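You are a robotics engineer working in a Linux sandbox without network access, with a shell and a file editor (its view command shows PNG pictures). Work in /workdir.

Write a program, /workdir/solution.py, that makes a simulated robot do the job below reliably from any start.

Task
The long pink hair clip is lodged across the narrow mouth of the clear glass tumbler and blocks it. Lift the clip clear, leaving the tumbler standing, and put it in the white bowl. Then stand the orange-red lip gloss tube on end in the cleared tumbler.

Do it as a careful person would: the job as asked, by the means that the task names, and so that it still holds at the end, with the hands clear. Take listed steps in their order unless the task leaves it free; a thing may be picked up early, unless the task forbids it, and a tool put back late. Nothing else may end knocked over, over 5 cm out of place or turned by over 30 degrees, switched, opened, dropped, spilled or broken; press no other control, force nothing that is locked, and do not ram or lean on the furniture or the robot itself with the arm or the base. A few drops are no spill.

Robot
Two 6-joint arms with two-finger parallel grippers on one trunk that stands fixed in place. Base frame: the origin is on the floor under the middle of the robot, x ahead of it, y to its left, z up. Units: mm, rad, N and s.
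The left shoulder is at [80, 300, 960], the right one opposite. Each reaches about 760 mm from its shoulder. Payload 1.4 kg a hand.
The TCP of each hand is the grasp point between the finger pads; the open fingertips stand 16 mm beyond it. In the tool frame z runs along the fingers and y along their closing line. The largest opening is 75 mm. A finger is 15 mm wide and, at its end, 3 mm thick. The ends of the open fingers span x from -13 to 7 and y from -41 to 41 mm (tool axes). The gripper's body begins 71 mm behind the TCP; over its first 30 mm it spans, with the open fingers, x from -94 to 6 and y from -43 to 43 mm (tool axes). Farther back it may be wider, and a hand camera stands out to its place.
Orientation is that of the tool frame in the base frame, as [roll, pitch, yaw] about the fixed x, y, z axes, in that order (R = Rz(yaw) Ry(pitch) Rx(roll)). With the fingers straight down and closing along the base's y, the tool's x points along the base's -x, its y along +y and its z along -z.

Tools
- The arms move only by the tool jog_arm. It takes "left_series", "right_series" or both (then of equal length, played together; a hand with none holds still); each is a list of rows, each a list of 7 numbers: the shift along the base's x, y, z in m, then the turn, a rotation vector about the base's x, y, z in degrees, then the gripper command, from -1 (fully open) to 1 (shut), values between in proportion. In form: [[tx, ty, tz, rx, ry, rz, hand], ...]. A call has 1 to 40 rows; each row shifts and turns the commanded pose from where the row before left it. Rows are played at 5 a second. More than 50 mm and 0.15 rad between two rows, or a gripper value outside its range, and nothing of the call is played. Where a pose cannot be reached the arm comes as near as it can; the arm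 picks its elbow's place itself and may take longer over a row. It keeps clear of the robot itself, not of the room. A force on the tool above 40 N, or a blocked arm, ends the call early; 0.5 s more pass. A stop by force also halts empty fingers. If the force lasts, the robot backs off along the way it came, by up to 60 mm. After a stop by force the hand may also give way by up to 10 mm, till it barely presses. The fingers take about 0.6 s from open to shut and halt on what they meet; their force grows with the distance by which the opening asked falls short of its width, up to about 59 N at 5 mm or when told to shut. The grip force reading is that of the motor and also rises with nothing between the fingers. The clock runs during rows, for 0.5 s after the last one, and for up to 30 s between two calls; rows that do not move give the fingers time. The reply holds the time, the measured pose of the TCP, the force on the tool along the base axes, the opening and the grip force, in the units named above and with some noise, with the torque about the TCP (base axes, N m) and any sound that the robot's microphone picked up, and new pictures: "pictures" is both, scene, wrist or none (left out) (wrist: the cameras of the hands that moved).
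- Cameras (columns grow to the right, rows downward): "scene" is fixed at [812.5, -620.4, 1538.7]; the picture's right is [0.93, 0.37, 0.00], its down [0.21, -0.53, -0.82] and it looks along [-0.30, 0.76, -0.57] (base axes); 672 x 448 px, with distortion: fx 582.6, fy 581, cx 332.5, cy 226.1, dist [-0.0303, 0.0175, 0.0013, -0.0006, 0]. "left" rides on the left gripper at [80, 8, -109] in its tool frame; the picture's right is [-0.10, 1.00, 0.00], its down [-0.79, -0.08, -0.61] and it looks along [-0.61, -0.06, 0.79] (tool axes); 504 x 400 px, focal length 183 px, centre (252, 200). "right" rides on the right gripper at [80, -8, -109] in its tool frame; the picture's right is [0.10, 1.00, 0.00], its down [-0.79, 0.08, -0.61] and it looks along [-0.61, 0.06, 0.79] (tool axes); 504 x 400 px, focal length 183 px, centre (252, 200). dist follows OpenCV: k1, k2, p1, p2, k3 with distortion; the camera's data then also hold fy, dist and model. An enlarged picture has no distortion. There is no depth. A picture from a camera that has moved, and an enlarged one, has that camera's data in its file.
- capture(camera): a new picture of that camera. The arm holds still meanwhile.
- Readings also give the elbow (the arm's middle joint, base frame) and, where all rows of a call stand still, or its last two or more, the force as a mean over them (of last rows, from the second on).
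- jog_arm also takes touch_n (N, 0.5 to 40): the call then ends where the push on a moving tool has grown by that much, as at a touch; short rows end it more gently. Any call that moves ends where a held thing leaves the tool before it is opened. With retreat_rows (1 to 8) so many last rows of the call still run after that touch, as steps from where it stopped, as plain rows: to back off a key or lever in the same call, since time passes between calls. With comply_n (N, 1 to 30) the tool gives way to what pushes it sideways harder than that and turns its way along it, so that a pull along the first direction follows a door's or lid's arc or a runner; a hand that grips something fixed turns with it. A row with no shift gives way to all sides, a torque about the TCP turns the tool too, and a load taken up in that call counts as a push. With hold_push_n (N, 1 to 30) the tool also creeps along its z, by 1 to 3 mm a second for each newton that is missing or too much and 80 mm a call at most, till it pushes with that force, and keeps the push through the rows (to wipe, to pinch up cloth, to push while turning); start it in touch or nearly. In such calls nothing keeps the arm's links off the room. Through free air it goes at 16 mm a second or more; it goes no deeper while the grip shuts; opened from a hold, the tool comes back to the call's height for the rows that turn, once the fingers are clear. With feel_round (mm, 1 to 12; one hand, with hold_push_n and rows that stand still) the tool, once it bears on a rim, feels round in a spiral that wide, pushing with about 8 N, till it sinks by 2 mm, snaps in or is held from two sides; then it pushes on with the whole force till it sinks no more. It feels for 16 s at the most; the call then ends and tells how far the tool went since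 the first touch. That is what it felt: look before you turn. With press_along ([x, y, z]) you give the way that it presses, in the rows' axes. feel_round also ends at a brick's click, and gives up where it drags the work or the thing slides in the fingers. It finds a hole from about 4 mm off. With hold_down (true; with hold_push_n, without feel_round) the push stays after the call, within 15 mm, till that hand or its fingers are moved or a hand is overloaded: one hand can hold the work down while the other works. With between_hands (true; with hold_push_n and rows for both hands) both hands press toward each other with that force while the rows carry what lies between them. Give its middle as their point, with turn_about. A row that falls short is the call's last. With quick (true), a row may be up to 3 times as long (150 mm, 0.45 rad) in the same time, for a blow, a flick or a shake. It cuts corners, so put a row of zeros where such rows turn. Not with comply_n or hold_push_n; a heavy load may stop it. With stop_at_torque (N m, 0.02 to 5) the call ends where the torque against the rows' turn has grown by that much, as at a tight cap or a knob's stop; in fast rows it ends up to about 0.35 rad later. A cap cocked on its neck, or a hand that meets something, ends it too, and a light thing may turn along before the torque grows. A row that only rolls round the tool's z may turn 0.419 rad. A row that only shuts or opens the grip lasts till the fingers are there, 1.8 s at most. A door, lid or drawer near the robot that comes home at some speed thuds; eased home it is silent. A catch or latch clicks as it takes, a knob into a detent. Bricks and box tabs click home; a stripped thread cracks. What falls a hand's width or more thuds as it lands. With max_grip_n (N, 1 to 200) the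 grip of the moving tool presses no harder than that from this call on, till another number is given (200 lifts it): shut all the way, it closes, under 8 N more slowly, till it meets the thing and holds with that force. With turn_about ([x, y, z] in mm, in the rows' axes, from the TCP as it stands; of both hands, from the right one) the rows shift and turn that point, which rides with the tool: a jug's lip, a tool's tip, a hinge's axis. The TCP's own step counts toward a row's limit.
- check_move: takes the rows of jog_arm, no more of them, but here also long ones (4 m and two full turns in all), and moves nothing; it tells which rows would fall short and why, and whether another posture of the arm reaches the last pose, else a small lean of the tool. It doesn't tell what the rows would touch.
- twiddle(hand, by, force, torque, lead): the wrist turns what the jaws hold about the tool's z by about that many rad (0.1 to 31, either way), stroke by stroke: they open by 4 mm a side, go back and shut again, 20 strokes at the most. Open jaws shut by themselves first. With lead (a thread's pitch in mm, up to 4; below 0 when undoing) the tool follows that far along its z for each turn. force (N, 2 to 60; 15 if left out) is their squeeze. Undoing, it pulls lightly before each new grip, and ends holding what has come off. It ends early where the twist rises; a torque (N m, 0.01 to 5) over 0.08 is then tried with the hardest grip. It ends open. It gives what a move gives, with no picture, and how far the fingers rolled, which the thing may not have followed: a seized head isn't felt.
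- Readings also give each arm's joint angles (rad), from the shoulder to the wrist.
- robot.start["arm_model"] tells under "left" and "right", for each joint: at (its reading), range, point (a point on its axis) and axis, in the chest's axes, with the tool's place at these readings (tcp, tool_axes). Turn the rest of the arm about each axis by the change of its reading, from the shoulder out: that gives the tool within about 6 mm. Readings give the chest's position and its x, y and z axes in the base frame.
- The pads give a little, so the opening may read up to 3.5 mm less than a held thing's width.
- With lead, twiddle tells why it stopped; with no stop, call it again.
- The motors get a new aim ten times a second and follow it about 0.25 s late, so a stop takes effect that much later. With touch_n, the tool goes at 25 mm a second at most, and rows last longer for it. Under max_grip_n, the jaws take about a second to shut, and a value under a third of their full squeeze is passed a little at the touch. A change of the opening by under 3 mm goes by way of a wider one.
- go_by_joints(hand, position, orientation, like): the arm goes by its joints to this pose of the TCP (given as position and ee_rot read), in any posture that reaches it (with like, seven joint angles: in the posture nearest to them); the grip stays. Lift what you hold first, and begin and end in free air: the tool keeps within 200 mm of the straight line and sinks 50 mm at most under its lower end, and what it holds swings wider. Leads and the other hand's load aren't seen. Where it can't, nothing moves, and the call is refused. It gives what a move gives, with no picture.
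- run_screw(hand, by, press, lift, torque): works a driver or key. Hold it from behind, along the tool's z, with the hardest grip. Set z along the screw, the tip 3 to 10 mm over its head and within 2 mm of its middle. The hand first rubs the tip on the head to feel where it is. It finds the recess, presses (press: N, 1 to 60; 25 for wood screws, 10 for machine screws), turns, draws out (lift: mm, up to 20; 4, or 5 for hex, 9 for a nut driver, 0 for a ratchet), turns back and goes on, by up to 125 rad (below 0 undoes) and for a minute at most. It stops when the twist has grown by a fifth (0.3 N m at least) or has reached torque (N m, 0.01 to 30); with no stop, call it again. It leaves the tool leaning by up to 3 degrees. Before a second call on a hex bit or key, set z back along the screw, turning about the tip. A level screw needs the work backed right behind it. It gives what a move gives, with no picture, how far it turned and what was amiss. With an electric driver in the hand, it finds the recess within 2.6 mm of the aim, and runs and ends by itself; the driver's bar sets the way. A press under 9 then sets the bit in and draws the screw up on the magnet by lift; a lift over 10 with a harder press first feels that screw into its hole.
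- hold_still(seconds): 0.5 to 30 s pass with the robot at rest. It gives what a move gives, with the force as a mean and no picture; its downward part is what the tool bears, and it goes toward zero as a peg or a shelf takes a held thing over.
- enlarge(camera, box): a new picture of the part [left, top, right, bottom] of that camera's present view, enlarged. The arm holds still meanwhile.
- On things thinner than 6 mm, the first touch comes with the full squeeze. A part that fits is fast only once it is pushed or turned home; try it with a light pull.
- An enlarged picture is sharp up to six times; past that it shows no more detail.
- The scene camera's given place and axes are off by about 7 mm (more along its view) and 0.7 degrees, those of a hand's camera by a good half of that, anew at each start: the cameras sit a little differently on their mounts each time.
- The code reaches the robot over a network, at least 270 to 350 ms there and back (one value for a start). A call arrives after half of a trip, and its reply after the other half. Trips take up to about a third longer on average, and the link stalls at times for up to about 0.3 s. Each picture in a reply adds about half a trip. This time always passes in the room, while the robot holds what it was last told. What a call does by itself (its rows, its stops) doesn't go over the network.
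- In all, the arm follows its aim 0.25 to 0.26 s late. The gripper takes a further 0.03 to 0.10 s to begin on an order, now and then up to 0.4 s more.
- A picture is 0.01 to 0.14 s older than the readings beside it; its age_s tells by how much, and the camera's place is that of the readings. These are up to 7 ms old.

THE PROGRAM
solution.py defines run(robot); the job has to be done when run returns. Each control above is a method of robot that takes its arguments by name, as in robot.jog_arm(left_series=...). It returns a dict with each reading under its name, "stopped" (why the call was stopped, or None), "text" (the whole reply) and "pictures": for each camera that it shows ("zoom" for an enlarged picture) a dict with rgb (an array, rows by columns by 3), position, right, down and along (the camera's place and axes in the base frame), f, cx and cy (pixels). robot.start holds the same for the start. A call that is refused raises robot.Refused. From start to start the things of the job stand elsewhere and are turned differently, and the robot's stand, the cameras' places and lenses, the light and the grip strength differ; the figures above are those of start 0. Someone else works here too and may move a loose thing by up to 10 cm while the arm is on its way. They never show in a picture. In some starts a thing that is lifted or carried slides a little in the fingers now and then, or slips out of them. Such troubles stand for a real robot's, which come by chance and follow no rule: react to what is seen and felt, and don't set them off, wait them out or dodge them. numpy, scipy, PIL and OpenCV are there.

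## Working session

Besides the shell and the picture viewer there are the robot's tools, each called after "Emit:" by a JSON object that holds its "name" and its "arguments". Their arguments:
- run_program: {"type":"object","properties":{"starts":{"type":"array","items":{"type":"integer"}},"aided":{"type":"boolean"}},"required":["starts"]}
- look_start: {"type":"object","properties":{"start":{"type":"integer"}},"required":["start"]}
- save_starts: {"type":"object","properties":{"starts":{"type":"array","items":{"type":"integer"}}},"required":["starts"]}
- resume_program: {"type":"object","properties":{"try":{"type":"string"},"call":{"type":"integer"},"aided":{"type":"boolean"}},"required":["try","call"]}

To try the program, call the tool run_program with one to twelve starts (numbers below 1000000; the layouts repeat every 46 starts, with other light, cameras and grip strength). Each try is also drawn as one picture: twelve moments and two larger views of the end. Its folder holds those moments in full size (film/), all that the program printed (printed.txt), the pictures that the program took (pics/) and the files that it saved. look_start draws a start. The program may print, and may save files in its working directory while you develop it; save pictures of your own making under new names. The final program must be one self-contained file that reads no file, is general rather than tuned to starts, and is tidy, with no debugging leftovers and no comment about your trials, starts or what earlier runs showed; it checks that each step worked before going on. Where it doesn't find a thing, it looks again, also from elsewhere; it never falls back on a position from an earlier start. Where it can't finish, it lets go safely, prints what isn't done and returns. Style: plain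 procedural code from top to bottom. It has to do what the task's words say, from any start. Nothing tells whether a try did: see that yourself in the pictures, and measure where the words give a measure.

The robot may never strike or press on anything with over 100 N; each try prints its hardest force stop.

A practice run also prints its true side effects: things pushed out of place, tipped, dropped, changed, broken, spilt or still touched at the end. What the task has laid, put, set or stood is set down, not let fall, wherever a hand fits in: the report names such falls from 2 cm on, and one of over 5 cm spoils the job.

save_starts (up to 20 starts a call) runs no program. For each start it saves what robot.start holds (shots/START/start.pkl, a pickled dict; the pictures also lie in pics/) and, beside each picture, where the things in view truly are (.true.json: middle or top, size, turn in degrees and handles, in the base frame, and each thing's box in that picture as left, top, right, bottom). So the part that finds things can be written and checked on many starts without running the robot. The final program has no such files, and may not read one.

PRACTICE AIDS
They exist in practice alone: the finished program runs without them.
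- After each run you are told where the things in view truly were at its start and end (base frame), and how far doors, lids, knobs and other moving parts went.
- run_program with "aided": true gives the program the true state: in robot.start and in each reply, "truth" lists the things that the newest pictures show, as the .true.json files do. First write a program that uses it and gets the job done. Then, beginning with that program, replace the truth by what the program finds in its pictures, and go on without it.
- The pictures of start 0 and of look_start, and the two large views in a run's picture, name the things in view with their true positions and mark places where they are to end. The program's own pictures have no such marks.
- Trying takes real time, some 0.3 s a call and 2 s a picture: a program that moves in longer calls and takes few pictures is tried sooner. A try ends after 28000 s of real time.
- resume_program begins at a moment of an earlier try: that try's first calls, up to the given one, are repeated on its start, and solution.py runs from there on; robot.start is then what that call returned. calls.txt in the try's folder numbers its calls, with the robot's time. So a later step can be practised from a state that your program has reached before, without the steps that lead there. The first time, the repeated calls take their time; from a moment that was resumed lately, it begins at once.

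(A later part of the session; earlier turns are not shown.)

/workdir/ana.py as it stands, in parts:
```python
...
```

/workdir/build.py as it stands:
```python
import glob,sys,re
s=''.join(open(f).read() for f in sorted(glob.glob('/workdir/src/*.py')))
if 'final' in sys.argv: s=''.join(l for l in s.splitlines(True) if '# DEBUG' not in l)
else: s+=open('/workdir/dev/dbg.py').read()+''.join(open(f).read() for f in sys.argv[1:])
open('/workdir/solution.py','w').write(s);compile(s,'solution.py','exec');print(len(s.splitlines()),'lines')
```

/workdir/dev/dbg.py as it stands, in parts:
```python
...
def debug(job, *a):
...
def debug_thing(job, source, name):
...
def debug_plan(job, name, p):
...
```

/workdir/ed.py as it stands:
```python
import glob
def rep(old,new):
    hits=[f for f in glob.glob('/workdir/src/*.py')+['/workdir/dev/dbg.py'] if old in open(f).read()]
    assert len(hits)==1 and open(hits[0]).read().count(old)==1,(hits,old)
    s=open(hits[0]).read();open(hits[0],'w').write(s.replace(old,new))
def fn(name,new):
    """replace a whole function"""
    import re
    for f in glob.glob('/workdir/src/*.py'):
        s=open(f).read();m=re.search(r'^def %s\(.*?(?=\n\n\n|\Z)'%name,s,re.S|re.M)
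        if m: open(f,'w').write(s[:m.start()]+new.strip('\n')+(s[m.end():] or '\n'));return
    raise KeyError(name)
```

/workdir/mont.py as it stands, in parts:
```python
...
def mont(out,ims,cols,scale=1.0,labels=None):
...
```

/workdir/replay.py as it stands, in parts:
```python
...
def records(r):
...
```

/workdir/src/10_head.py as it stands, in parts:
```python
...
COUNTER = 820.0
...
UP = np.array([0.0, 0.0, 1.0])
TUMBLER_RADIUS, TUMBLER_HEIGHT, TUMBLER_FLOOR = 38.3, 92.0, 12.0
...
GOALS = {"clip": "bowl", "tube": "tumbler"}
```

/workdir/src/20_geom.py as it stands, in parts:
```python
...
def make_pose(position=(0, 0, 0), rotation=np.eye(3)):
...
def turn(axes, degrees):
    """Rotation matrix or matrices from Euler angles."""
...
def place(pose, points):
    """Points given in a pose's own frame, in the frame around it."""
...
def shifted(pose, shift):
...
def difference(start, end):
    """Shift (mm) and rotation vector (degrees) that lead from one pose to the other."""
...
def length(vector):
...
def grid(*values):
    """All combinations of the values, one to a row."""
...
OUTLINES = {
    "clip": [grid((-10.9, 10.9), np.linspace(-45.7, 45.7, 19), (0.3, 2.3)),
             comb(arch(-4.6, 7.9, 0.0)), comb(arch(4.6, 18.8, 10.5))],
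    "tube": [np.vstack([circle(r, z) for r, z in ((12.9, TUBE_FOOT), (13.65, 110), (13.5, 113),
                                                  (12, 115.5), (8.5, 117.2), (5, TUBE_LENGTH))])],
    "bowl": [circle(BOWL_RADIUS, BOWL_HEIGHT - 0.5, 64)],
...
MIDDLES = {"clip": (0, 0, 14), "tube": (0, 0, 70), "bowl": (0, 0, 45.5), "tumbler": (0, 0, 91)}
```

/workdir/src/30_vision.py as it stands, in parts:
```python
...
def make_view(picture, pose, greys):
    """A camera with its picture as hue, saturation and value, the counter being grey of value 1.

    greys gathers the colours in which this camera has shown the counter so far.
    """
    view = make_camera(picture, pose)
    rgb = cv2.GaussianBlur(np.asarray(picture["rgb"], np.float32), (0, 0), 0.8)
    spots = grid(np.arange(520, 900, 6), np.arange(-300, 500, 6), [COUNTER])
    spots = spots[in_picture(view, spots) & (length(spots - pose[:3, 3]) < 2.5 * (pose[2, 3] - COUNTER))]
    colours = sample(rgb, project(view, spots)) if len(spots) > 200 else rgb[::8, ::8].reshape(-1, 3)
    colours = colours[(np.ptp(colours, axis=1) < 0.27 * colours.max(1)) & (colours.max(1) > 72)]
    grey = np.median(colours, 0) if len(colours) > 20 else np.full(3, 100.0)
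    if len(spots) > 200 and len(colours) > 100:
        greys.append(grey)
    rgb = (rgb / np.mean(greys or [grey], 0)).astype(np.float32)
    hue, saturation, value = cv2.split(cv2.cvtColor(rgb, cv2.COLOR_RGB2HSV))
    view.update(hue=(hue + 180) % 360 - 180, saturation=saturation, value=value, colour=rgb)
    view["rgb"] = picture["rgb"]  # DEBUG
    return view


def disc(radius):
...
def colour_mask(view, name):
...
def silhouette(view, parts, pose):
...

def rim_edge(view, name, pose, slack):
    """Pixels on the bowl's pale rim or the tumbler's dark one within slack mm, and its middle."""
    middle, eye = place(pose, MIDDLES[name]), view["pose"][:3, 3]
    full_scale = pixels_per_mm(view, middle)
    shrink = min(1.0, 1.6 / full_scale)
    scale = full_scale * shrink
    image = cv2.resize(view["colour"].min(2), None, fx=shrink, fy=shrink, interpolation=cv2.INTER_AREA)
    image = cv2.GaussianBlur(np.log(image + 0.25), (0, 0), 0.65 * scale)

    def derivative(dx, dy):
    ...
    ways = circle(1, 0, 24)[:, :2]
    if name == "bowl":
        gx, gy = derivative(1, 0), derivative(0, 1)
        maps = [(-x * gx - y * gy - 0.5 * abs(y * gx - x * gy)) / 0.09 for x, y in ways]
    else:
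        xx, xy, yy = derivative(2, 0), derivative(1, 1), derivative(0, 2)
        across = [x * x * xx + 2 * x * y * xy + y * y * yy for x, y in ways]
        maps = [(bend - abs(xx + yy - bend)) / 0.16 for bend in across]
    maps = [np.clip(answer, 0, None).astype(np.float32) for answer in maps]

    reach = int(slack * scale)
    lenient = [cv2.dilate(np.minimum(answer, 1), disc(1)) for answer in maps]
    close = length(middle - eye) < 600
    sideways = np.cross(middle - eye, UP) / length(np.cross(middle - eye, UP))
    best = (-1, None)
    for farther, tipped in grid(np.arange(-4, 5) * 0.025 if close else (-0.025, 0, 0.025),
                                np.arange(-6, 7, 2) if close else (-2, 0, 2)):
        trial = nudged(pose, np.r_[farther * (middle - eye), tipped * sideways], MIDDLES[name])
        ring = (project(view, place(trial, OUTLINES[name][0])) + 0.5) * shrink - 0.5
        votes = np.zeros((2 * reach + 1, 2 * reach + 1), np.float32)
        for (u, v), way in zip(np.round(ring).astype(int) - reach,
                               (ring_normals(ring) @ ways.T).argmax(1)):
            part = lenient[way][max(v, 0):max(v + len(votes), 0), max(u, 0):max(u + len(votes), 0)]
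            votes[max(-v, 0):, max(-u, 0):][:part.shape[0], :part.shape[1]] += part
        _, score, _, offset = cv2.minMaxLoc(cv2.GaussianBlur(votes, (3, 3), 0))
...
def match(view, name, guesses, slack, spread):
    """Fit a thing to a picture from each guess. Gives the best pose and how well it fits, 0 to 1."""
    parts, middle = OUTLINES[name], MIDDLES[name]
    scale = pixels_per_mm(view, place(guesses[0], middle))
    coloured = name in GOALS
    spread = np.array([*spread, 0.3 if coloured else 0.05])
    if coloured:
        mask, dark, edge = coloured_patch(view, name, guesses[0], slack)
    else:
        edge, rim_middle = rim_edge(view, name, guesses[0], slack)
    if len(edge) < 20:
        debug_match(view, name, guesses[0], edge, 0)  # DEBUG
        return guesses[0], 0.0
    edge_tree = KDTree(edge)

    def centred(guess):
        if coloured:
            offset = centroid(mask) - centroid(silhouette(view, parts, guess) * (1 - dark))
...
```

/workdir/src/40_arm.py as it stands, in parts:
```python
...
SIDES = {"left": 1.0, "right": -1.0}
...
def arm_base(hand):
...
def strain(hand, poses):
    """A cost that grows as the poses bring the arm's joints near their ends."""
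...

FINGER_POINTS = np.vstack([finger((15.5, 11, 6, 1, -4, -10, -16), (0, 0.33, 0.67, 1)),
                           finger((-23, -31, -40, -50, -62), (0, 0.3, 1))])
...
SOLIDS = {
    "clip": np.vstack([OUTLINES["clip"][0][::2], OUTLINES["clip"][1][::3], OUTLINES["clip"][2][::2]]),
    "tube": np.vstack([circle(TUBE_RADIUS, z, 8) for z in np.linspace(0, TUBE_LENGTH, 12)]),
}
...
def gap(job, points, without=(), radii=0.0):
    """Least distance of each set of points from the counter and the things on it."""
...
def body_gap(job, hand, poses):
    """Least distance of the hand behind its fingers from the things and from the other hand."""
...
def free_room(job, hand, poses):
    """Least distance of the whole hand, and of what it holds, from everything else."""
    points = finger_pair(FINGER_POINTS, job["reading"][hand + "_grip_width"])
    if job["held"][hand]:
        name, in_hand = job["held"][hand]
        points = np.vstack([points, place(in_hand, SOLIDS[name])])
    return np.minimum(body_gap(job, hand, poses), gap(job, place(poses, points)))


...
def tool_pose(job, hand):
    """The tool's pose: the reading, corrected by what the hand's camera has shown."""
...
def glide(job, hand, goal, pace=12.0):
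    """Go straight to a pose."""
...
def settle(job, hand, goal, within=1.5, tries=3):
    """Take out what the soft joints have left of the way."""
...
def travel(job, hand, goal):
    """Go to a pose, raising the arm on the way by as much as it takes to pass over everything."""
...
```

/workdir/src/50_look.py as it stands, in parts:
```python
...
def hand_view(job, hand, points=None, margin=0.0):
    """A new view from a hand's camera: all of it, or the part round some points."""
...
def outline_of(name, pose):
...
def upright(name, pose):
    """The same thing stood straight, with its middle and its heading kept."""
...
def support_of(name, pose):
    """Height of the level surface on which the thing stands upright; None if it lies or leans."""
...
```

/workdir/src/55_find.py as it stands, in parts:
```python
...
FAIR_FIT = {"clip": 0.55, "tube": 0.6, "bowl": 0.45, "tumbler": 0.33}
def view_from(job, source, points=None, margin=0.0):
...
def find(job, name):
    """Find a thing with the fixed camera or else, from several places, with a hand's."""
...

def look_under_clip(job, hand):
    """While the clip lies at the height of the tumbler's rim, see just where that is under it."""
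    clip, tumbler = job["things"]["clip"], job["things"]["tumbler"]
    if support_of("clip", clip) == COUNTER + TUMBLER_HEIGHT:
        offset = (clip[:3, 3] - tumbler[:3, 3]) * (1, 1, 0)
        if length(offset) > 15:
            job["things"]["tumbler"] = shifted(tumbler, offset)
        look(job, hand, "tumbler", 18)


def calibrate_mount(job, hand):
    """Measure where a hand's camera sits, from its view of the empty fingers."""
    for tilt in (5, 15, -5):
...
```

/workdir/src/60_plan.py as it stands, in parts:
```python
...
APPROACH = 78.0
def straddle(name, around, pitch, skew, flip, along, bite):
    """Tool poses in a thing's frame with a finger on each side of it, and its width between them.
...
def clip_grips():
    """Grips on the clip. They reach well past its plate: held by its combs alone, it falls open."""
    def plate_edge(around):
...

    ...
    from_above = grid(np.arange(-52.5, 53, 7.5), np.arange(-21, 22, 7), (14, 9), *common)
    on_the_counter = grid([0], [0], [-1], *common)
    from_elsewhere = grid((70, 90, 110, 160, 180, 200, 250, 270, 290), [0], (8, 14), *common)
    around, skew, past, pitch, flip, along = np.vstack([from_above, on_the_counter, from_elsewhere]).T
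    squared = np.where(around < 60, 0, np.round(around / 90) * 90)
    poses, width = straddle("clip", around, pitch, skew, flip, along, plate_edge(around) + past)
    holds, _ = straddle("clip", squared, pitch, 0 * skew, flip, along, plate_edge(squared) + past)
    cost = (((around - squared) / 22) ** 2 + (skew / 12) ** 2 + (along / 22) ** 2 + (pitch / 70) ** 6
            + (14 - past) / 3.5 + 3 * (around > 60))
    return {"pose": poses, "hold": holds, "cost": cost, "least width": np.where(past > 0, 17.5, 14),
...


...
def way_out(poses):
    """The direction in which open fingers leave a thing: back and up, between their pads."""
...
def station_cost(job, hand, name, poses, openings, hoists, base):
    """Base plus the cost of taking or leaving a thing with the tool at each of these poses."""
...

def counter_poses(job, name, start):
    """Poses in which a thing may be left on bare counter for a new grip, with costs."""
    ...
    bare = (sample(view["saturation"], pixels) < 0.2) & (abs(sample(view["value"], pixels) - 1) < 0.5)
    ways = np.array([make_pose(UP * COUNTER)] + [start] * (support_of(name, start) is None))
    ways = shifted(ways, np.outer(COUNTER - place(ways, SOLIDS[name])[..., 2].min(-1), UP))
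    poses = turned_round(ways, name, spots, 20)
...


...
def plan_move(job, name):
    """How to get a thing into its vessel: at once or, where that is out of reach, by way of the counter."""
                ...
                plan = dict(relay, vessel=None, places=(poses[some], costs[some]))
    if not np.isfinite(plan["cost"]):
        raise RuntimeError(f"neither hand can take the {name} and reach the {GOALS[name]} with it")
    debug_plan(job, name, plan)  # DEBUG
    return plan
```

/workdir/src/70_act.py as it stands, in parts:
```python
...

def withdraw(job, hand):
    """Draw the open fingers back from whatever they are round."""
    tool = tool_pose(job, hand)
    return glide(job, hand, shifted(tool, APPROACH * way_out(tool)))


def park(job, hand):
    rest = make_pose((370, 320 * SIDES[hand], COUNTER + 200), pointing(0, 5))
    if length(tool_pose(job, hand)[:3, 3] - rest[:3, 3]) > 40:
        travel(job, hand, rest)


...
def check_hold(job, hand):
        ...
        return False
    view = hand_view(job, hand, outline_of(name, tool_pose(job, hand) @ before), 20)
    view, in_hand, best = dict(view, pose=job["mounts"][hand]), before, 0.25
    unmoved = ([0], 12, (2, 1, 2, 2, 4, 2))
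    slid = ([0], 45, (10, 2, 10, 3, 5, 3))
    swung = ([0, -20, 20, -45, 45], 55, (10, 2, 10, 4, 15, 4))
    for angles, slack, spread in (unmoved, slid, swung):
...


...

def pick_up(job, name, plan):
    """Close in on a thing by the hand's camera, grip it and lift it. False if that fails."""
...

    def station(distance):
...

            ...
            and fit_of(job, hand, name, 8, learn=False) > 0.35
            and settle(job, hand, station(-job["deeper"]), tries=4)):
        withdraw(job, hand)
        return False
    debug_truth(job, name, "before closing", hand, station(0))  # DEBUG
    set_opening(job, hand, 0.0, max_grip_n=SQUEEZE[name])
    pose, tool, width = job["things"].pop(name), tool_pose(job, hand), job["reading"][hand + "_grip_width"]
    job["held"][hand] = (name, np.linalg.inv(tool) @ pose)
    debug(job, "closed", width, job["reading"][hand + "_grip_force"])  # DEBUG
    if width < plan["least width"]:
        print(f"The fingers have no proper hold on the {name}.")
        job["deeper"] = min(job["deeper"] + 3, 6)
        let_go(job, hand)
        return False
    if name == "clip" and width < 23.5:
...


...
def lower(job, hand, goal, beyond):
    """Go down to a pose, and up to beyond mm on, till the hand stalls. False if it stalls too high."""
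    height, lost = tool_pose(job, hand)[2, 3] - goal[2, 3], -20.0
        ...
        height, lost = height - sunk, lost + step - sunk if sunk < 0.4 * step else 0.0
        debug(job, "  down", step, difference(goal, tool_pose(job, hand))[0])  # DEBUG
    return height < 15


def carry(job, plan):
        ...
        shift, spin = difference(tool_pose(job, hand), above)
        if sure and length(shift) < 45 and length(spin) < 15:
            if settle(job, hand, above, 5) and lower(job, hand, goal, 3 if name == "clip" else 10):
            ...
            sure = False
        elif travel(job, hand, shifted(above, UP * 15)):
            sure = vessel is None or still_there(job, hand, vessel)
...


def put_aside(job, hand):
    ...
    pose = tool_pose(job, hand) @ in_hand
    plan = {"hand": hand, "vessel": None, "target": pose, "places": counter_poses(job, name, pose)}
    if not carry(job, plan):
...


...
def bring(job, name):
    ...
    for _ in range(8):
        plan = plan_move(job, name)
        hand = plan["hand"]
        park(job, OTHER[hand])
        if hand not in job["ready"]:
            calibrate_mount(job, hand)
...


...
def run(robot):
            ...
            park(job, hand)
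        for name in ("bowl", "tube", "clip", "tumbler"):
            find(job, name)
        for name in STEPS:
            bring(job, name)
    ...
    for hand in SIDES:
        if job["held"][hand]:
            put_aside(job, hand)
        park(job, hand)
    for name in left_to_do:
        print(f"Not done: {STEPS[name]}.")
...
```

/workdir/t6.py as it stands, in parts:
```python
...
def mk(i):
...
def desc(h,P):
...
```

View /workdir/v/a.png

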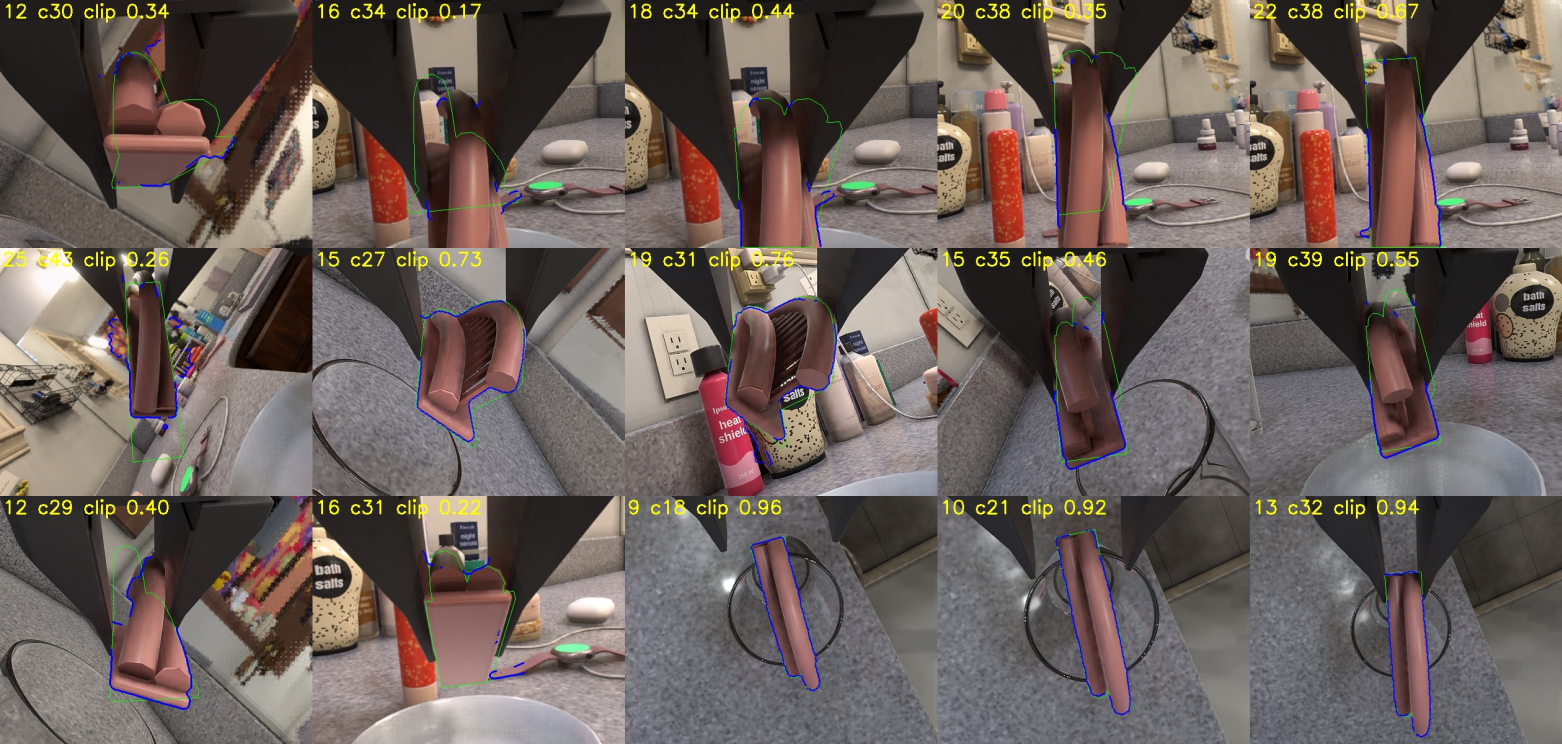

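```bash
cd /workdir && python3 steps.py 010_27 26 60 | cut -c1-150; python3 - <<'EOF'
import cv2,glob
from mont import mont
fs=sorted(glob.glob('runs/010_start27/film/*'));print(fs)
ims=[cv2.imread('runs/010_start27/fit_%03d.jpg'%n) for n in (11,15,19,24,31)]+[cv2.imread('runs/010_start38/fit_%03d.jpg'%n) for n in (7,8,11)]
mont('v/a.png',ims,4,0.75)
EOF
```

```text
26 left 1 cmd [0. 0. 0.] [0. 0. 0.] moved None pos [781.2 273.5 923.6] F [-1.6  0.2  0.6] w 20.8  
27 left 6 cmd [ 0.  0. 35.] [0. 0. 0.] moved [-2.   0.3 27.1] pos [779.2 273.8 950.7] F [-7.5  1.3 -0.7] w 20.8  
28 left 2 cmd [ 1.8 -0.3  7.9] [-0.1 -0.9  0. ] moved [ 1.3 -0.5  4.7] pos [780.5 273.3 955.4] F [-3.2  0.   0. ] w 20.8  
29 left 2 cmd [0. 0. 0.] [0. 0. 0.] moved [ 0.  -0.1  0.1] pos [780.5 273.2 955.5] F [-0.2 -0.4  0.7] w 20.8  
30 enlarge left
31 left 21 cmd [-188.2 -281.5  -38.1] [ 36.2  16.9 -76.3] moved [-185.4 -282.2  -45.9] pos [595.1  -9.  909.6] F [ 9.6 -4.8  0.8] w 20.8  
32 enlarge left
33 left 2 cmd [0. 0. 0.] [0. 0. 0.] moved [-0.8 -0.4 -1.1] pos [594.3  -9.4 908.5] F [ 4.2 -2.4 -0.1] w 20.8  
34 enlarge left
35 left 9 cmd [ 0.1 -5.4 41.7] [-10.7 -12.4  -2.5] moved [-3.2 -7.4 40.4] pos [591.1 -16.8 948.9] F [ 9.3 -4.4  0.2] w 20.8  
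36 enlarge left
37 left 2 cmd [0. 0. 0.] [0. 0. 0.] moved [ 0.   0.  -0.3] pos [591.1 -16.8 948.6] F [ 4.9 -3.7 -0.6] w 20.8  
38 enlarge left
39 left 14 cmd [-25.1 -12.9  13.5] [  5.5 -53.9 -36.1] moved [-23.4 -14.   15.7] pos [567.7 -30.8 964.3] F [ 3.7 -2.5 -1. ] w 20.8  
40 enlarge left
41 enlarge scene
42 left 2 cmd [0. 0. 0.] [0. 0. 0.] moved [ 0.   0.2 -0.1] pos [567.7 -30.6 964.2] F [ 3.4 -2.2 -0.3] w 20.8  
43 enlarge left
44 capture scene
45 left 2 cmd [0. 0. 0.] [0. 0. 0.] moved [0.  0.1 0. ] pos [567.7 -30.5 964.2] F [ 4.3 -1.8 -1.8] w 20.8  
46 enlarge left
47 left 3 cmd [  0.   0. -35.] [0. 0. 0.] moved [ -0.4   0.2 -21.5] pos [567.3 -30.3 942.7] F [-0.5 -0.3  2.3] w 20.8  
48 left 3 cmd [  0.6  -0.3 -35. ] [ 0.6  1.1 -0.1] moved [  0.1   0.1 -35.2] pos [567.4 -30.2 907.5] F [ 0.9 -1.2  0.8] w 20.8  
49 left 3 cmd [  0.6  -0.4 -27.5] [-0.3 -0.  -0. ] moved [  0.3  -1.3 -23.5] pos [567.7 -31.5 884. ] F [-6.6  3.6  5. ] w 20.8  
50 left 1 cmd [ 0.5  0.8 -4.1] [0.2 0.8 0.2] moved [ 0.6 -0.5  0.5] pos [568.3 -32.  884.5] F [-2.5  0.5  1.4] w 20.8  
51 left 1 cmd [-0.1  1.3 -4.6] [0.6 1.2 0.3] moved [ 0.5  0.3 -0.4] pos [568.8 -31.7 884.1] F [-5.3  2.1  2. ] w 20.8  
52 left 1 cmd [-0.6  1.  -4.2] [0.6 1.  0.5] moved [ 0.9 -0.1 -0.1] pos [569.7 -31.8 884. ] F [-0.5  0.1  2.4] w 20.8  
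53 left 1 cmd [-1.5  1.1 -4.1] [0.4 0.8 0.3] moved [-0.3 -0.2 -0.5] pos [569.4 -32.  883.5] F [-0.7  0.5  1.9] w 20.8  
54 left 1 cmd [-1.2  1.3 -3.6] [0.4 0.7 0.2] moved [-0.2  0.2 -0.3] pos [569.2 -31.8 883.2] F [-1.2 -0.2  2.4] w 20.8  
55 left 1 cmd [-1.1  1.1 -3.5] [0.2 0.3 0.3] moved [0.2 0.1 0. ] pos [569.4 -31.7 883.2] F [0.5 0.  1.4] w 20.8  
56 left 1 cmd [-1.2  1.  -3.5] [0.3 0.4 0.1] moved [-0.8 -0.4 -0.9] pos [568.6 -32.1 882.3] F [ 1.4 -1.4  2.7] w 20.8  
57 left 1 cmd [0. 0. 0.] [0. 0. 0.] moved [ -3.    3.  -13.4] pos [565.6 -29.1 868.9] F [ 0.6 -1.1  3.5] w 40.6  
58 left 2 cmd [0. 0. 0.] [0. 0. 0.] moved [ 0.   0.  -0.1] pos [565.6 -29.1 868.8] F [0.1 0.7 2.9] w 40.6  
59 enlarge scene
60 left 7 cmd [-56.9  30.5  43.8] [0. 0. 0.] moved [-60.3  34.6  17.2] pos [505.3   5.5 886. ] F [ 1.9 -2.6 -1.9] w 40.6  
['runs/010_start27/film/00_0s.png', 'runs/010_start27/film/01_7s.png', 'runs/010_start27/film/02_22s.png', 'runs/010_start27/film/03_40s.png', 'runs/010_start27/film/04_61s.png', 'runs/010_start27/film/05_76s.png', 'runs/010_start27/film/06_102s.png', 'runs/010_start27/film/07_115s.png', 'runs/010_start27/film/08_132s.png', 'runs/010_start27/film/09_142s.png', 'runs/010_start27/film/10_160s.png', 'runs/010_start27/film/11_174s.png']
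```

View /workdir/v/a.png

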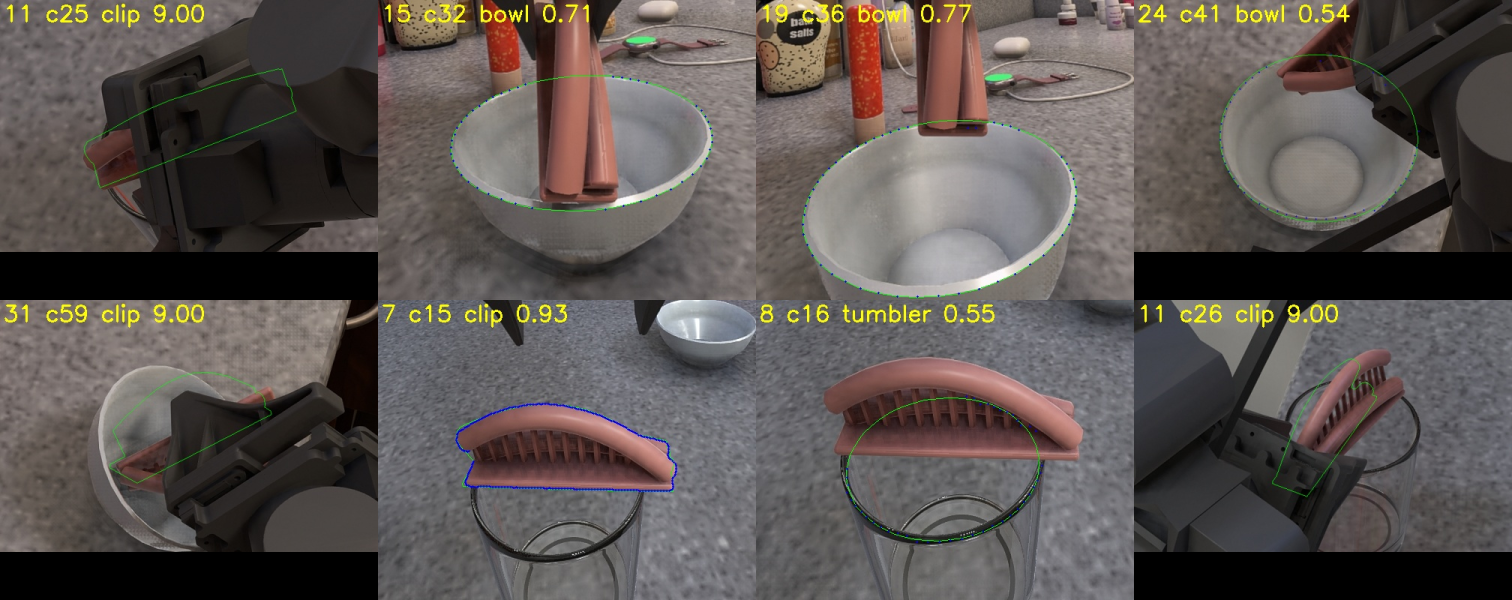

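```bash
cd /workdir && cat > /tmp/e.py <<'EOF'
from ed import *
# A: tumbler under the clip
rep('''def rim_edge(view, name, pose, slack):
    """Pixels on the bowl's pale rim or the tumbler's dark one within slack mm, and its middle."""''','''def rim_edge(view, name, pose, slack, height_known):
    """Pixels on the bowl's pale rim or the tumbler's dark one within slack mm, and its middle."""''')
rep('''    maps = [np.clip(answer, 0, None).astype(np.float32) for answer in maps]
''','''    covered = cv2.resize(colour_mask(view, "clip"), image.shape[::-1], interpolation=cv2.INTER_NEAREST)
    covered = cv2.morphologyEx(cv2.morphologyEx(covered, cv2.MORPH_OPEN, disc(2 * scale)),
                               cv2.MORPH_CLOSE, disc(9 * scale))
    maps = [(np.clip(answer, 0, None) * (covered == 0)).astype(np.float32) for answer in maps]
''')
rep('''    close = length(middle - eye) < 600
''','')
rep('''grid(np.arange(-4, 5) * 0.025 if close else (-0.025, 0, 0.025),
                                np.arange(-6, 7, 2) if close else (-2, 0, 2)):''','''grid((-0.025, 0, 0.025) if height_known else np.arange(-4, 5) * 0.025,
                                (-2, 0, 2) if height_known else np.arange(-6, 7, 2)):''')
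rep('rim_edge(view, name, guesses[0], slack)','rim_edge(view, name, guesses[0], slack, spread[2] < 2)')
fn('look_under_clip','''
def look_under_clip(job, hand):
    """While the clip lies at the height of the tumbler's rim, see just where that is under it."""
    clip = job["things"]["clip"]
    if support_of("clip", clip) == COUNTER + TUMBLER_HEIGHT:
        centred = shifted(clip, -UP * TUMBLER_HEIGHT)
        view = hand_view(job, hand, outline_of("tumbler", centred), 20)
        pose, quality = match(view, "tumbler", [centred], 10, (5, 5, 0.5, 1, 1, 3))
        offset = (pose[:3, 3] - centred[:3, 3]) * (1, 1, 0)
        job["things"]["tumbler"] = shifted(centred, offset * (quality >= FAIR_FIT["tumbler"]))
        debug_thing(job, hand, "tumbler")  # DEBUG
''')
rep('''        offset = (pose[:3, 3] - centred[:3, 3]) * (1, 1, 0)''','''        offset = (place(pose, MIDDLES["tumbler"]) - centred[:3, 3]) * (1, 1, 0)''')
# B: blocked approach
rep('''            and settle(job, hand, station(-job["deeper"]), tries=4)):
        withdraw(job, hand)
        return False
''','''            and settle(job, hand, station(-job["deeper"]), tries=4)):
        withdraw(job, hand)
        return False
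    if tool_pose(job, hand)[2, 3] > station(0)[2, 3] + 5:
        print(f"Something keeps the fingers from getting round the {name}.")
        avoid_grip(job, name, plan)
        withdraw(job, hand)
        return False
''')
rep('''        job["deeper"] = min(job["deeper"] + 3, 6)
''','''        job["deeper"] = min(job["deeper"] + 3, 6)
        avoid_grip(job, name, plan)
''')
rep('''def pick_up(job, name, plan):''','''def avoid_grip(job, name, plan):
    """Make a grip that has failed, and those like it, less attractive."""
    grips = job["grips"][name]
    change = (grips["pose"] - plan["pose"]) * (1, 1, 1, 1 / 25)
    grips["cost"] = grips["cost"] + 2 * (length(change.reshape(-1, 16)) < 0.4)


def pick_up(job, name, plan):''')
# C: relieve the push, take up the joints' play before withdrawing
fn('withdraw','''
def withdraw(job, hand):
    """Draw the open fingers back from whatever they are round, the soft joints' play taken up first."""
    for _ in range(4):
        before = tool_pose(job, hand)
        glide(job, hand, shifted(before, UP * 8))
        if tool_pose(job, hand)[2, 3] > before[2, 3] + 1.5:
            break
    tool = tool_pose(job, hand)
    return glide(job, hand, shifted(tool, APPROACH * way_out(tool)))
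''')
rep('''        debug(job, "  down", step, difference(goal, tool_pose(job, hand))[0])  # DEBUG
''','''        debug(job, "  down", step, difference(goal, tool_pose(job, hand))[0])  # DEBUG
    if lost > 4:
        glide(job, hand, shifted(tool_pose(job, hand), UP * (lost - 4)))
''')
rep('''    """Go down to a pose, and up to beyond mm on, till the hand stalls. False if it stalls too high."""''',
'''    """Go down to a pose, and up to beyond mm on, till the hand stalls, and ease off the push.

    False if it stalls too high.
    """''')
# D: frame
rep('''    view = hand_view(job, hand, outline_of(name, tool_pose(job, hand) @ before), 20)
''','''    swings = make_pose(rotation=turn("y", [[-45], [0], [45]])) @ before
    view = hand_view(job, hand, outline_of(name, tool_pose(job, hand) @ swings).reshape(-1, 3), 20)
''')
rep('''    slid = ([0], 45, (10, 2, 10, 3, 5, 3))
    swung = ([0, -20, 20, -45, 45], 55, (10, 2, 10, 4, 15, 4))''','''    slid = ([0], 45, (10, 1, 10, 2, 5, 2))
    swung = ([0, -20, 20, -45, 45], 55, (10, 1, 10, 2, 10, 2))''')
# grips
rep('''(along / 22) ** 2 + (pitch / 70) ** 6
            + (14 - past) / 3.5 + 3 * (around > 60))''','''(along / 16) ** 2 + (pitch / 70) ** 6
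            + (14 - past) / 3.5 + 3 * (around > 60) + 5 * wedging)''')
rep('''    squared = np.where(around < 60, 0, np.round(around / 90) * 90)
''','''    squared = np.where(around < 60, 0, np.round(around / 90) * 90)
    # Pads that meet the plate's edge and the top of the clasp wedge the clip instead of squaring it.
    wedging = np.interp(around - squared, (-45, -30, 45, 55), (1, 0, 0, 1))
''')
# clearance for what may slide
rep('''    if job["held"][hand]:
        name, in_hand = job["held"][hand]
        points = np.vstack([points, place(in_hand, SOLIDS[name])])
    return np.minimum(body_gap(job, hand, poses), gap(job, place(poses, points)))''','''    room = np.minimum(body_gap(job, hand, poses), gap(job, place(poses, points)))
    if job["held"][hand]:
        name, in_hand = job["held"][hand]
        for slide in (0, SLIDE):
            room = np.minimum(room, gap(job, place(poses @ in_hand, SOLIDS[name]) - UP * slide))
    return room''')
rep('''"""Least distance of the whole hand, and of what it holds, from everything else."""''','''"""Least distance from everything else of the hand and of what it holds, should that slide down."""''')
rep('''FINGER_POINTS = np.vstack(''','''SLIDE = 18.0
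FINGER_POINTS = np.vstack(''')
rep('''        elif travel(job, hand, shifted(above, UP * 15)):''','''        elif travel(job, hand, shifted(above, UP * 28)):''')
rep('length(shift) < 45 and length(spin) < 15','length(shift) < 55 and length(spin) < 15')
# E: more ways to leave a thing on the counter
rep('''    ways = np.array([make_pose(UP * COUNTER)] + [start] * (support_of(name, start) is None))
''','''    tips = grid((0, -20, 20), (0, -45, 45, -90, 90)) if name == "clip" else grid((0, 90), (0,))
    ways = np.concatenate([make_pose(rotation=turn("XY", tips if anyhow else [(0, 0)])), [start]])
    ways = ways[:len(ways) - (support_of(name, start) is not None)]
''')
rep('def counter_poses(job, name, start):','def counter_poses(job, name, start, anyhow=False):')
rep('"places": counter_poses(job, name, pose)}','"places": counter_poses(job, name, pose, True)}')
EOF
PYTHONPATH=/workdir python3 /tmp/e.py; python3 build.py;  python3 t6.py clip 9 13 24 27 32 36 38; cat replay.py
```

```text
1608 lines
[41220, 10800] 0.8292579650878906
9 left 5.2 w49 [ 0. -0. 16.] skew -0 tilt  38 side  30 bend  37 | tilt  56 side   0 bend  43 [  0. -31.] h42 1s
13 left 20.9 w50 [-2. -0. 19.] skew 0 tilt  55 side -45 bend  37 | tilt  64 side  28 bend  25 [-28.  22.] h54 1s
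24 left 7.2 w42 [ 4. -0. 15.] skew 0 tilt  49 side  38 bend  35 | tilt  57 side   0 bend  71 [ 0. 22.] h43 2s
27 left 12.6 w42 [ 3. -0. 14.] skew -0 tilt  63 side -37 bend  29 | tilt  43 side   0 bend  47 [ 0. 12.] h51 1s
32 left 13.8 w46 [ 6. -0. 16.] skew -7 tilt  58 side -45 bend  33 | tilt  57 side   0 bend  75 [  0. -22.] h43 1s
36 left 5.0 w49 [ 3. -0. 11.] skew 0 tilt  45 side -30 bend  39 | tilt  47 side   0 bend  44 [ 0. 12.] h51 1s
38 left 10.6 w41 [ 2. -0. 10.] skew -0 tilt  38 side -15 bend  68 | tilt  64 side -28 bend  24 [-28. -22.] h54 2s
from t1 import *
import sys
def records(r):
    run='runs/%s_start%s'%tuple(r.split('_',1));L,P=pics(run);M=pickle.load(open(run+'/matches.pkl','rb'))
    greys={k:[] for k in('scene','left','right')}
    for n,cam,c in P:
        ms=[m for m in M if m['call']==n]
        v=make_view(c,camera_pose(c),greys[cam])
        for m in ms: yield dict(v,pose=m['pose']),m,cam,{t['name']:t for t in L[n][2].get('truth',[])}
if __name__=='__main__':
    keep=[]
    for r in sys.argv[2:]:
        o=r+': '
        for v,m,cam,T in records(r):
            if m['name'] not in sys.argv[1] or m['n']>45: continue
            pose,q=match(v,m['name'],m['guesses'],m['slack'],m['spread'])
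            d=length(place(pose,MIDDLES[m['name']])-place(m['out'][0],MIDDLES[m['name']]))
            o+='%d%s%s %d>%d%s| '%(m['n'],m['name'][0],cam[0],100*m['out'][1],100*q,' d%.0f '%d if d>3 else '')
            if q<0.72 or d>5: keep.append(DBG['ims'][-1])
        print(o)
    mont('v/a.png',keep[:48],8,0.45)
```

```bash
cd /workdir && python3 replay.py bowl,tumbler 009_1 009_2 009_3 009_4 009_5 009_6 009_7 009_8 010_10 010_13 010_15 010_24 010_32 010_38 | cut -c1-230; cat > t9.py <<'EOF'
from t6 import *
for i in map(int,sys.argv[1:]):
    job=mk(i);g=G['clip'];st=job['things']['clip']
    c=station_cost(job,'left','clip',st@g['pose'],g['opening'],35,0*g['cost'])
    s0=strain('left',st@g['pose'])
    common = (np.arange(-85, 86, 10), (0, 180), (-22, -11, 0, 11, 22))
    A=grid(np.arange(-52.5, 53, 7.5), np.arange(-21, 22, 7), (14, 9), *common);n=len(A)
    for a in np.unique(A[:,0]):
        m=np.flatnonzero(A[:,0]==a)
        if np.isfinite(s0[m].min()):
            k=m[(c+g['cost'])[m].argmin()];print(i,a,'strain ok',np.isfinite(s0[m]).sum(),'%.1f+%.1f'%(c[k],g['cost'][k]),A[k],desc('left',st@g['pose'][k]))
EOF
python3 t9.py 13 16
```

```text
009_1: 1bs 96>96| 7ts 56>15 d94 | 9bl 95>95| 11tl 48>42| 17bl 90>90| 23tl 89>89| 30ts 93>93| 
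009_2: 1bs 67>67| 7ts 33>28 d110 | 9bl 97>97| 11tl 76>75| 17bl 99>99| 23tl 92>92| 30ts 65>65| 
009_3: 1bs 91>91| 4ts 66>63| 6bl 96>96| 8tl 80>78| 14bl 27>28| 15bs 71>70| 21tl 89>89| 28ts 79>79| 
009_4: 1bs 95>95| 4ts 73>71| 6bl 96>96| 8tl 57>41| 14bl 81>81| 20tl 0>0| 21tl 48>48| 22tl 89>89| 29ts 93>93| 
009_5: 1bs 82>82| 7ts 48>48| 9bl 98>98| 11tl 76>76| 17bl 99>99| 30ts 72>72| 
009_6: 1bs 95>95| 4ts 60>59| 6bl 95>95| 8tl 45>45| 14bl 86>86| 20tl 91>91| 27ts 83>83| 
009_7: 1bs 67>67| 4ts 39>40| 6bl 97>97| 8tl 49>49| 14bl 95>95| 20tl 91>91| 27ts 66>66| 
009_8: 1bs 84>84| 4ts 46>42| 6bl 96>96| 8tl 44>41 d7 | 14bl 86>85| 20tl 91>91| 27ts 81>81| 
010_10: 1bs 97>97| 4ts 71>68| 6bl 97>97| 8tl 47>41 d14 | 15bl 85>85| 21bl 88>88| 
010_13: 1bs 68>67| 7ts 44>44| 9bl 97>97| 11tl 68>49 d11 | 18bl 75>75| 23bl 86>83| 
010_15: 1bs 84>84| 7ts 58>54| 9bl 95>95| 11tl 48>48| 18bl 91>91| 24bl 90>90| 25tl 92>92| 33ts 87>87| 41tl 83>83| 
010_24: 1bs 27>27| 2bs 18>18| 3bs 22>22| 4bl 74>74| 7ts 42>40| 9bl 98>98| 11tl 46>39| 18bl 77>77| 24bl 84>84| 
010_32: 1bs 95>95| 4ts 67>66| 6bl 98>98| 8tl 66>43 d19 | 15bl 67>67| 21bl 94>91| 
010_38: 1bs 80>80| 4ts 53>53| 6bl 97>97| 8tl 54>41 d9 | 15bl 58>58| 21bl 90>90| 22tl 87>87| 30ts 75>75| 38tl 80>80| 
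[41220, 10800] 0.8520545959472656
13 -52.5 strain ok 1251 3.6+10.7 [-52.5   0.   14.    5.    0.    0. ] tilt  53 side -53 bend  53
13 -45.0 strain ok 1059 2.2+9.2 [-45.   0.  14.  25.   0.   0.] tilt  50 side -45 bend  40
13 -37.5 strain ok 525 4.6+8.7 [-37.5 -14.    9.   35.    0.  -11. ] tilt  56 side -36 bend  35
13 -30.0 strain ok 94 5.1+8.3 [-30. -21.   9.  45.   0.  22.] tilt  61 side -28 bend  30
13 -22.5 strain ok 28 inf+9.2 [-22.5 -21.   14.  -85.    0.  -22. ] tilt  77 side -21 bend   0
13 -15.0 strain ok 10 inf+8.6 [-15. -21.  14. -85.   0. -22.] tilt  80 side -14 bend   0
16 30.0 strain ok 2 inf+10.0 [ 30. -21.  14. -85.   0. -22.] tilt  96 side  28 bend   0
16 37.5 strain ok 16 inf+11.1 [ 37.5 -21.   14.  -85.    0.  -22. ] tilt  99 side  35 bend   0
16 45.0 strain ok 56 inf+12.3 [ 45. -21.  14. -85.   0. -22.] tilt 101 side  41 bend   0
16 52.5 strain ok 144 inf+17.6 [ 52.5 -21.   14.  -85.    0.  -22. ] tilt 103 side  48 bend   0
```

```bash
cd /workdir && cat > /tmp/e.py <<'EOF'
from ed import *
rep('''    covered = cv2.resize(colour_mask(view, "clip"), image.shape[::-1], interpolation=cv2.INTER_NEAREST)
    covered = cv2.morphologyEx(cv2.morphologyEx(covered, cv2.MORPH_OPEN, disc(2 * scale)),
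                               cv2.MORPH_CLOSE, disc(9 * scale))
''','''    covered = cv2.dilate(cv2.resize(view["covered"], image.shape[::-1]), disc(scale))
''')
rep('''    view.update(hue=(hue + 180) % 360 - 180, saturation=saturation, value=value, colour=rgb)''',
'''    view.update(hue=(hue + 180) % 360 - 180, saturation=saturation, value=value, colour=rgb,
                covered=np.zeros(hue.shape, np.uint8))''')
fn('look_under_clip','''
def look_under_clip(job, source):
    """If the clip lies at the height of the tumbler's rim, see just where that is under it."""
    clip = job["things"]["clip"]
    if support_of("clip", clip) != COUNTER + TUMBLER_HEIGHT:
        return False
    centred = job["things"]["tumbler"] = shifted(clip, -UP * TUMBLER_HEIGHT)
    view = view_from(job, source, outline_of("tumbler", centred), 20)
    if view is not None:
        view["covered"] = silhouette(view, OUTLINES["clip"], clip)
        pose, quality = match(view, "tumbler", [centred], 10, (5, 5, 0.5, 1, 1, 3))
        if quality >= FAIR_FIT["tumbler"]:
            job["things"]["tumbler"][:2, 3] = place(pose, MIDDLES["tumbler"])[:2]
    debug_thing(job, source, "tumbler")  # DEBUG
    return True
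''')
rep('''        for name in ("bowl", "tube", "clip", "tumbler"):
            find(job, name)
''','''        for name in ("bowl", "tube", "clip"):
            find(job, name)
        if not look_under_clip(job, "scene"):
            find(job, "tumbler")
''')
EOF
PYTHONPATH=/workdir python3 /tmp/e.py; cat > t10.py <<'EOF'
from replay import *
for r in sys.argv[1:]:
    clip=None
    for v,m,cam,T in records(r):
        if m['name']=='clip' and m['out'][1]>0.7: clip=upright('clip',m['out'][0]);vp=v['pose'];raw=m['out'][0]
        if m['name']=='tumbler' and m['n']<13 and cam!='scene':
            clip=upright('clip',v['pose']@np.linalg.inv(vp)@raw)
            c=shifted(clip,-UP*92);v['covered']=silhouette(v,OUTLINES['clip'],clip)
            p,q=match(v,'tumbler',[c],10,(5,5,.5,1,1,3))
            print(r,'%.2f'%q,place(np.linalg.inv(clip),place(p,MIDDLES['tumbler'])).round(1),'old',place(np.linalg.inv(clip),place(m['out'][0],MIDDLES['tumbler'])).round(1));break
EOF
python3 t10.py 009_1 009_2 009_3 009_4 009_5 009_6 009_7 009_8 010_10 010_13 010_15 010_24 010_27 010_32 010_38
```

```text
009_1 0.40 [ 0.5 -3.1 -1.1] old [ 1.1 -4.1 -1.7]
009_2 0.70 [ 0.3 -4.1 -1.3] old [-0.3 -5.5 -3.1]
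009_3 0.70 [ 0.3 -5.7 -1.3] old [-0.3 -4.5 -3.1]
009_4 0.41 [ 2.6 -5.  -1.1] old [ 5.2 -7.5  3. ]
009_5 0.73 [ 0.  -3.7 -0.8] old [ 0.  -3.8 -1. ]
009_6 0.46 [ 0.8 -2.6 -1.1] old [-0.  -3.1 -2. ]
009_7 0.40 [-2.1 -6.1 -0.9] old [-2.1 -6.6  0.7]
009_8 0.40 [-2.9 -5.6 -0.8] old [-2.8 -5.5  0.3]
010_10 0.39 [ 0.4 -3.  -1. ] old [  6.4 -11.3  -8.2]
010_13 0.42 [-0.2 -4.6 -1.2] old [  9.1  -2.5 -14.4]
010_15 0.46 [ 0.3 -2.6 -1.1] old [ 1.  -1.9 -0.5]
010_24 0.41 [ 1.5 -5.7 -0.9] old [ 3.9 -7.5  1.7]
010_27 0.34 [-1.4 -3.6 -1.1] old [-2.9 -6.5 -4. ]
010_32 0.40 [-0.3 -1.9 -1. ] old [-4.4 -5.7 -5.9]
010_38 0.41 [ 1.1 -2.4 -1.2] old [ -3.1  -5.3 -15.7]
```

```bash
cd /workdir && cat > t9.py <<'EOF'
from t6 import *
def plate_edge(around): return np.maximum(14 * np.cos(np.radians(around)) - 11 * abs(np.sin(np.radians(around))), 0)
A=grid((-67.5,-60,-52.5,45,52.5,60,67.5,75), np.arange(-28, 29, 7), (14, 9,4,0), np.arange(-85, 86, 10), (0, 180), (-22, -11, 0, 11, 22))
around, skew, past, pitch, flip, along=A.T
poses,width=straddle("clip", around, pitch, skew, flip, along, plate_edge(around) + past)
for i in map(int,sys.argv[1:]):
    job=mk(i);st=job['things']['clip']
    c=station_cost(job,'left','clip',st@poses,width+8,35,0)
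    s0=strain('left',st@poses);g=(skew/12)**2+(14-past)/3.5+(along/16)**2
    for a in np.unique(A[:,0]):
        m=np.flatnonzero(A[:,0]==a)
        if np.isfinite(c[m].min()):
            for k in m[np.argsort((c+g)[m])[:2]]: print(i,a,'%.1f+%.1f'%(c[k],g[k]),A[k],'w%.0f'%width[k],desc('left',st@poses[k]))
EOF
python3 t9.py 16 32 13
```

```text
[41220, 10800] 0.8156406879425049
16 45.0 3.7+7.3 [ 45.  14.   0.  45.   0. -22.] w34 tilt  68 side  43 bend  27
16 45.0 4.3+7.1 [45. 21.  0. 45.  0.  0.] w41 tilt  71 side  41 bend  29
16 52.5 5.1+3.2 [52.5  7.   4.  45.   0.   0. ] w37 tilt  69 side  52 bend  26
16 52.5 4.8+3.7 [ 52.5   7.    4.   35.    0.  -11. ] w36 tilt  64 side  52 bend  24
16 60.0 3.9+2.9 [60.  0.  4. 35.  0.  0.] w36 tilt  66 side  60 bend  31
16 60.0 3.4+4.0 [60.  0.  0. 25.  0.  0.] w36 tilt  63 side  60 bend  27
16 67.5 2.1+11.3 [67.5 28.   0.  35.   0.  22. ] w51 tilt  86 side  55 bend  47
16 67.5 2.5+11.3 [67.5 28.   0.  25.   0.  22. ] w51 tilt  81 side  55 bend  41
16 75.0 3.8+11.3 [75. 28.  0. 35.  0. 22.] w52 tilt  93 side  59 bend  49
16 75.0 4.1+11.3 [75. 28.  0. 25.  0. 22.] w52 tilt  88 side  59 bend  45
32 45.0 0.7+4.3 [ 45.  -7.   0. -35. 180.   0.] w33 tilt  58 side -45 bend  36
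32 45.0 2.2+2.9 [ 45.   0.   4. -45. 180.   0.] w32 tilt  60 side -45 bend  28
32 52.5 3.6+0.0 [52.5  0.  14.   5.   0.   0. ] w34 tilt  53 side  53 bend  30
32 52.5 4.1+0.0 [ 52.5   0.   14.  -25.  180.    0. ] w34 tilt  57 side -52 bend  36
32 60.0 3.5+2.9 [ 60.   0.   4. -25. 180.   0.] w36 tilt  63 side -60 bend  52
32 60.0 3.8+2.9 [ 60.   0.   4.  -5. 180.   0.] w36 tilt  60 side -60 bend  35
32 67.5 1.9+11.3 [67.5 28.   0.  35.   0.  22. ] w51 tilt  86 side  55 bend  55
32 67.5 3.5+10.2 [67.5 28.   4.  35.   0.  22. ] w56 tilt  86 side  55 bend  53
32 75.0 3.6+11.3 [75. 28.  0. 35.  0. 22.] w52 tilt  93 side  59 bend  57
32 75.0 3.9+11.3 [75. 28.  0. 25.  0. 22.] w52 tilt  88 side  59 bend  64
13 -67.5 2.0+11.3 [-67.5 -28.    0.   35.    0.   22. ] w55 tilt  86 side -55 bend  83
13 -67.5 2.4+11.3 [-67.5 -28.    0.   25.    0.   22. ] w55 tilt  81 side -55 bend  82
13 -60.0 3.4+2.9 [-60.   0.   4.  -5. 180.   0.] w41 tilt  60 side  60 bend  68
13 -60.0 3.5+2.9 [-60.   0.   4. -15. 180.   0.] w41 tilt  61 side  60 bend  68
13 -52.5 2.9+0.0 [-52.5   0.   14.    5.    0.    0. ] w40 tilt  53 side -53 bend  53
13 -52.5 3.2+0.0 [-52.5   0.   14.   -5.  180.    0. ] w40 tilt  53 side  53 bend  55
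```

```bash
cd /workdir && cat > /tmp/e.py <<'EOF'
from ed import *
rep('''    on_the_counter = grid([0], [0], [-1], *common)
''','''    at_full_stretch = grid((-60, -52.5, 52.5, 60), (-7, 0, 7), [5], *common)
    on_the_counter = grid([0], [0], [-1], *common)
''')
rep('''    around, skew, past, pitch, flip, along = np.vstack([from_above, on_the_counter, from_elsewhere]).T
''','''    options = np.vstack([from_above, at_full_stretch, on_the_counter, from_elsewhere])
    around, skew, past, pitch, flip, along = options.T
''')
rep('np.where(around < 60, 0,','np.where(around <= 60, 0,')
rep('''    if not np.isfinite(plan["cost"]):
        raise RuntimeError(f"neither hand can take the {name} and reach the {GOALS[name]} with it")
    debug_plan(job, name, plan)  # DEBUG
    return plan''','''    if not np.isfinite(plan["cost"]):
        plan["hand"] = min(SIDES, key=lambda hand: length(start[:3, 3] - arm_base(hand)))
        return plan  # DEBUG
    debug_plan(job, name, plan)  # DEBUG
    return plan''')
rep('''        plan = plan_move(job, name)
        if plan["hand"] == hand and''','''        plan = plan_move(job, name)
        if not np.isfinite(plan["cost"]):
            raise RuntimeError(f"neither hand can take the {name} and reach the {GOALS[name]} with it")
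        if plan["hand"] == hand and''')
EOF
PYTHONPATH=/workdir python3 /tmp/e.py; python3 build.py;  python3 t6.py clip 13 16 32
```

```text
1618 lines
[43380, 10800] 0.8413114547729492
13 left 20.9 w50 [-2. -0. 19.] skew 0 tilt  55 side -45 bend  37 | tilt  64 side  28 bend  25 [-28.  22.] h54 1s
16 left 30.8 w47 [ 10. -11.  20.] skew -7 tilt  64 side  52 bend  24 | tilt  54 side  53 bend  32 [-53. -22.] h60 0s
32 left 13.8 w46 [ 6. -0. 16.] skew -7 tilt  58 side -45 bend  33 | tilt  57 side   0 bend  75 [  0. -22.] h43 2s
```

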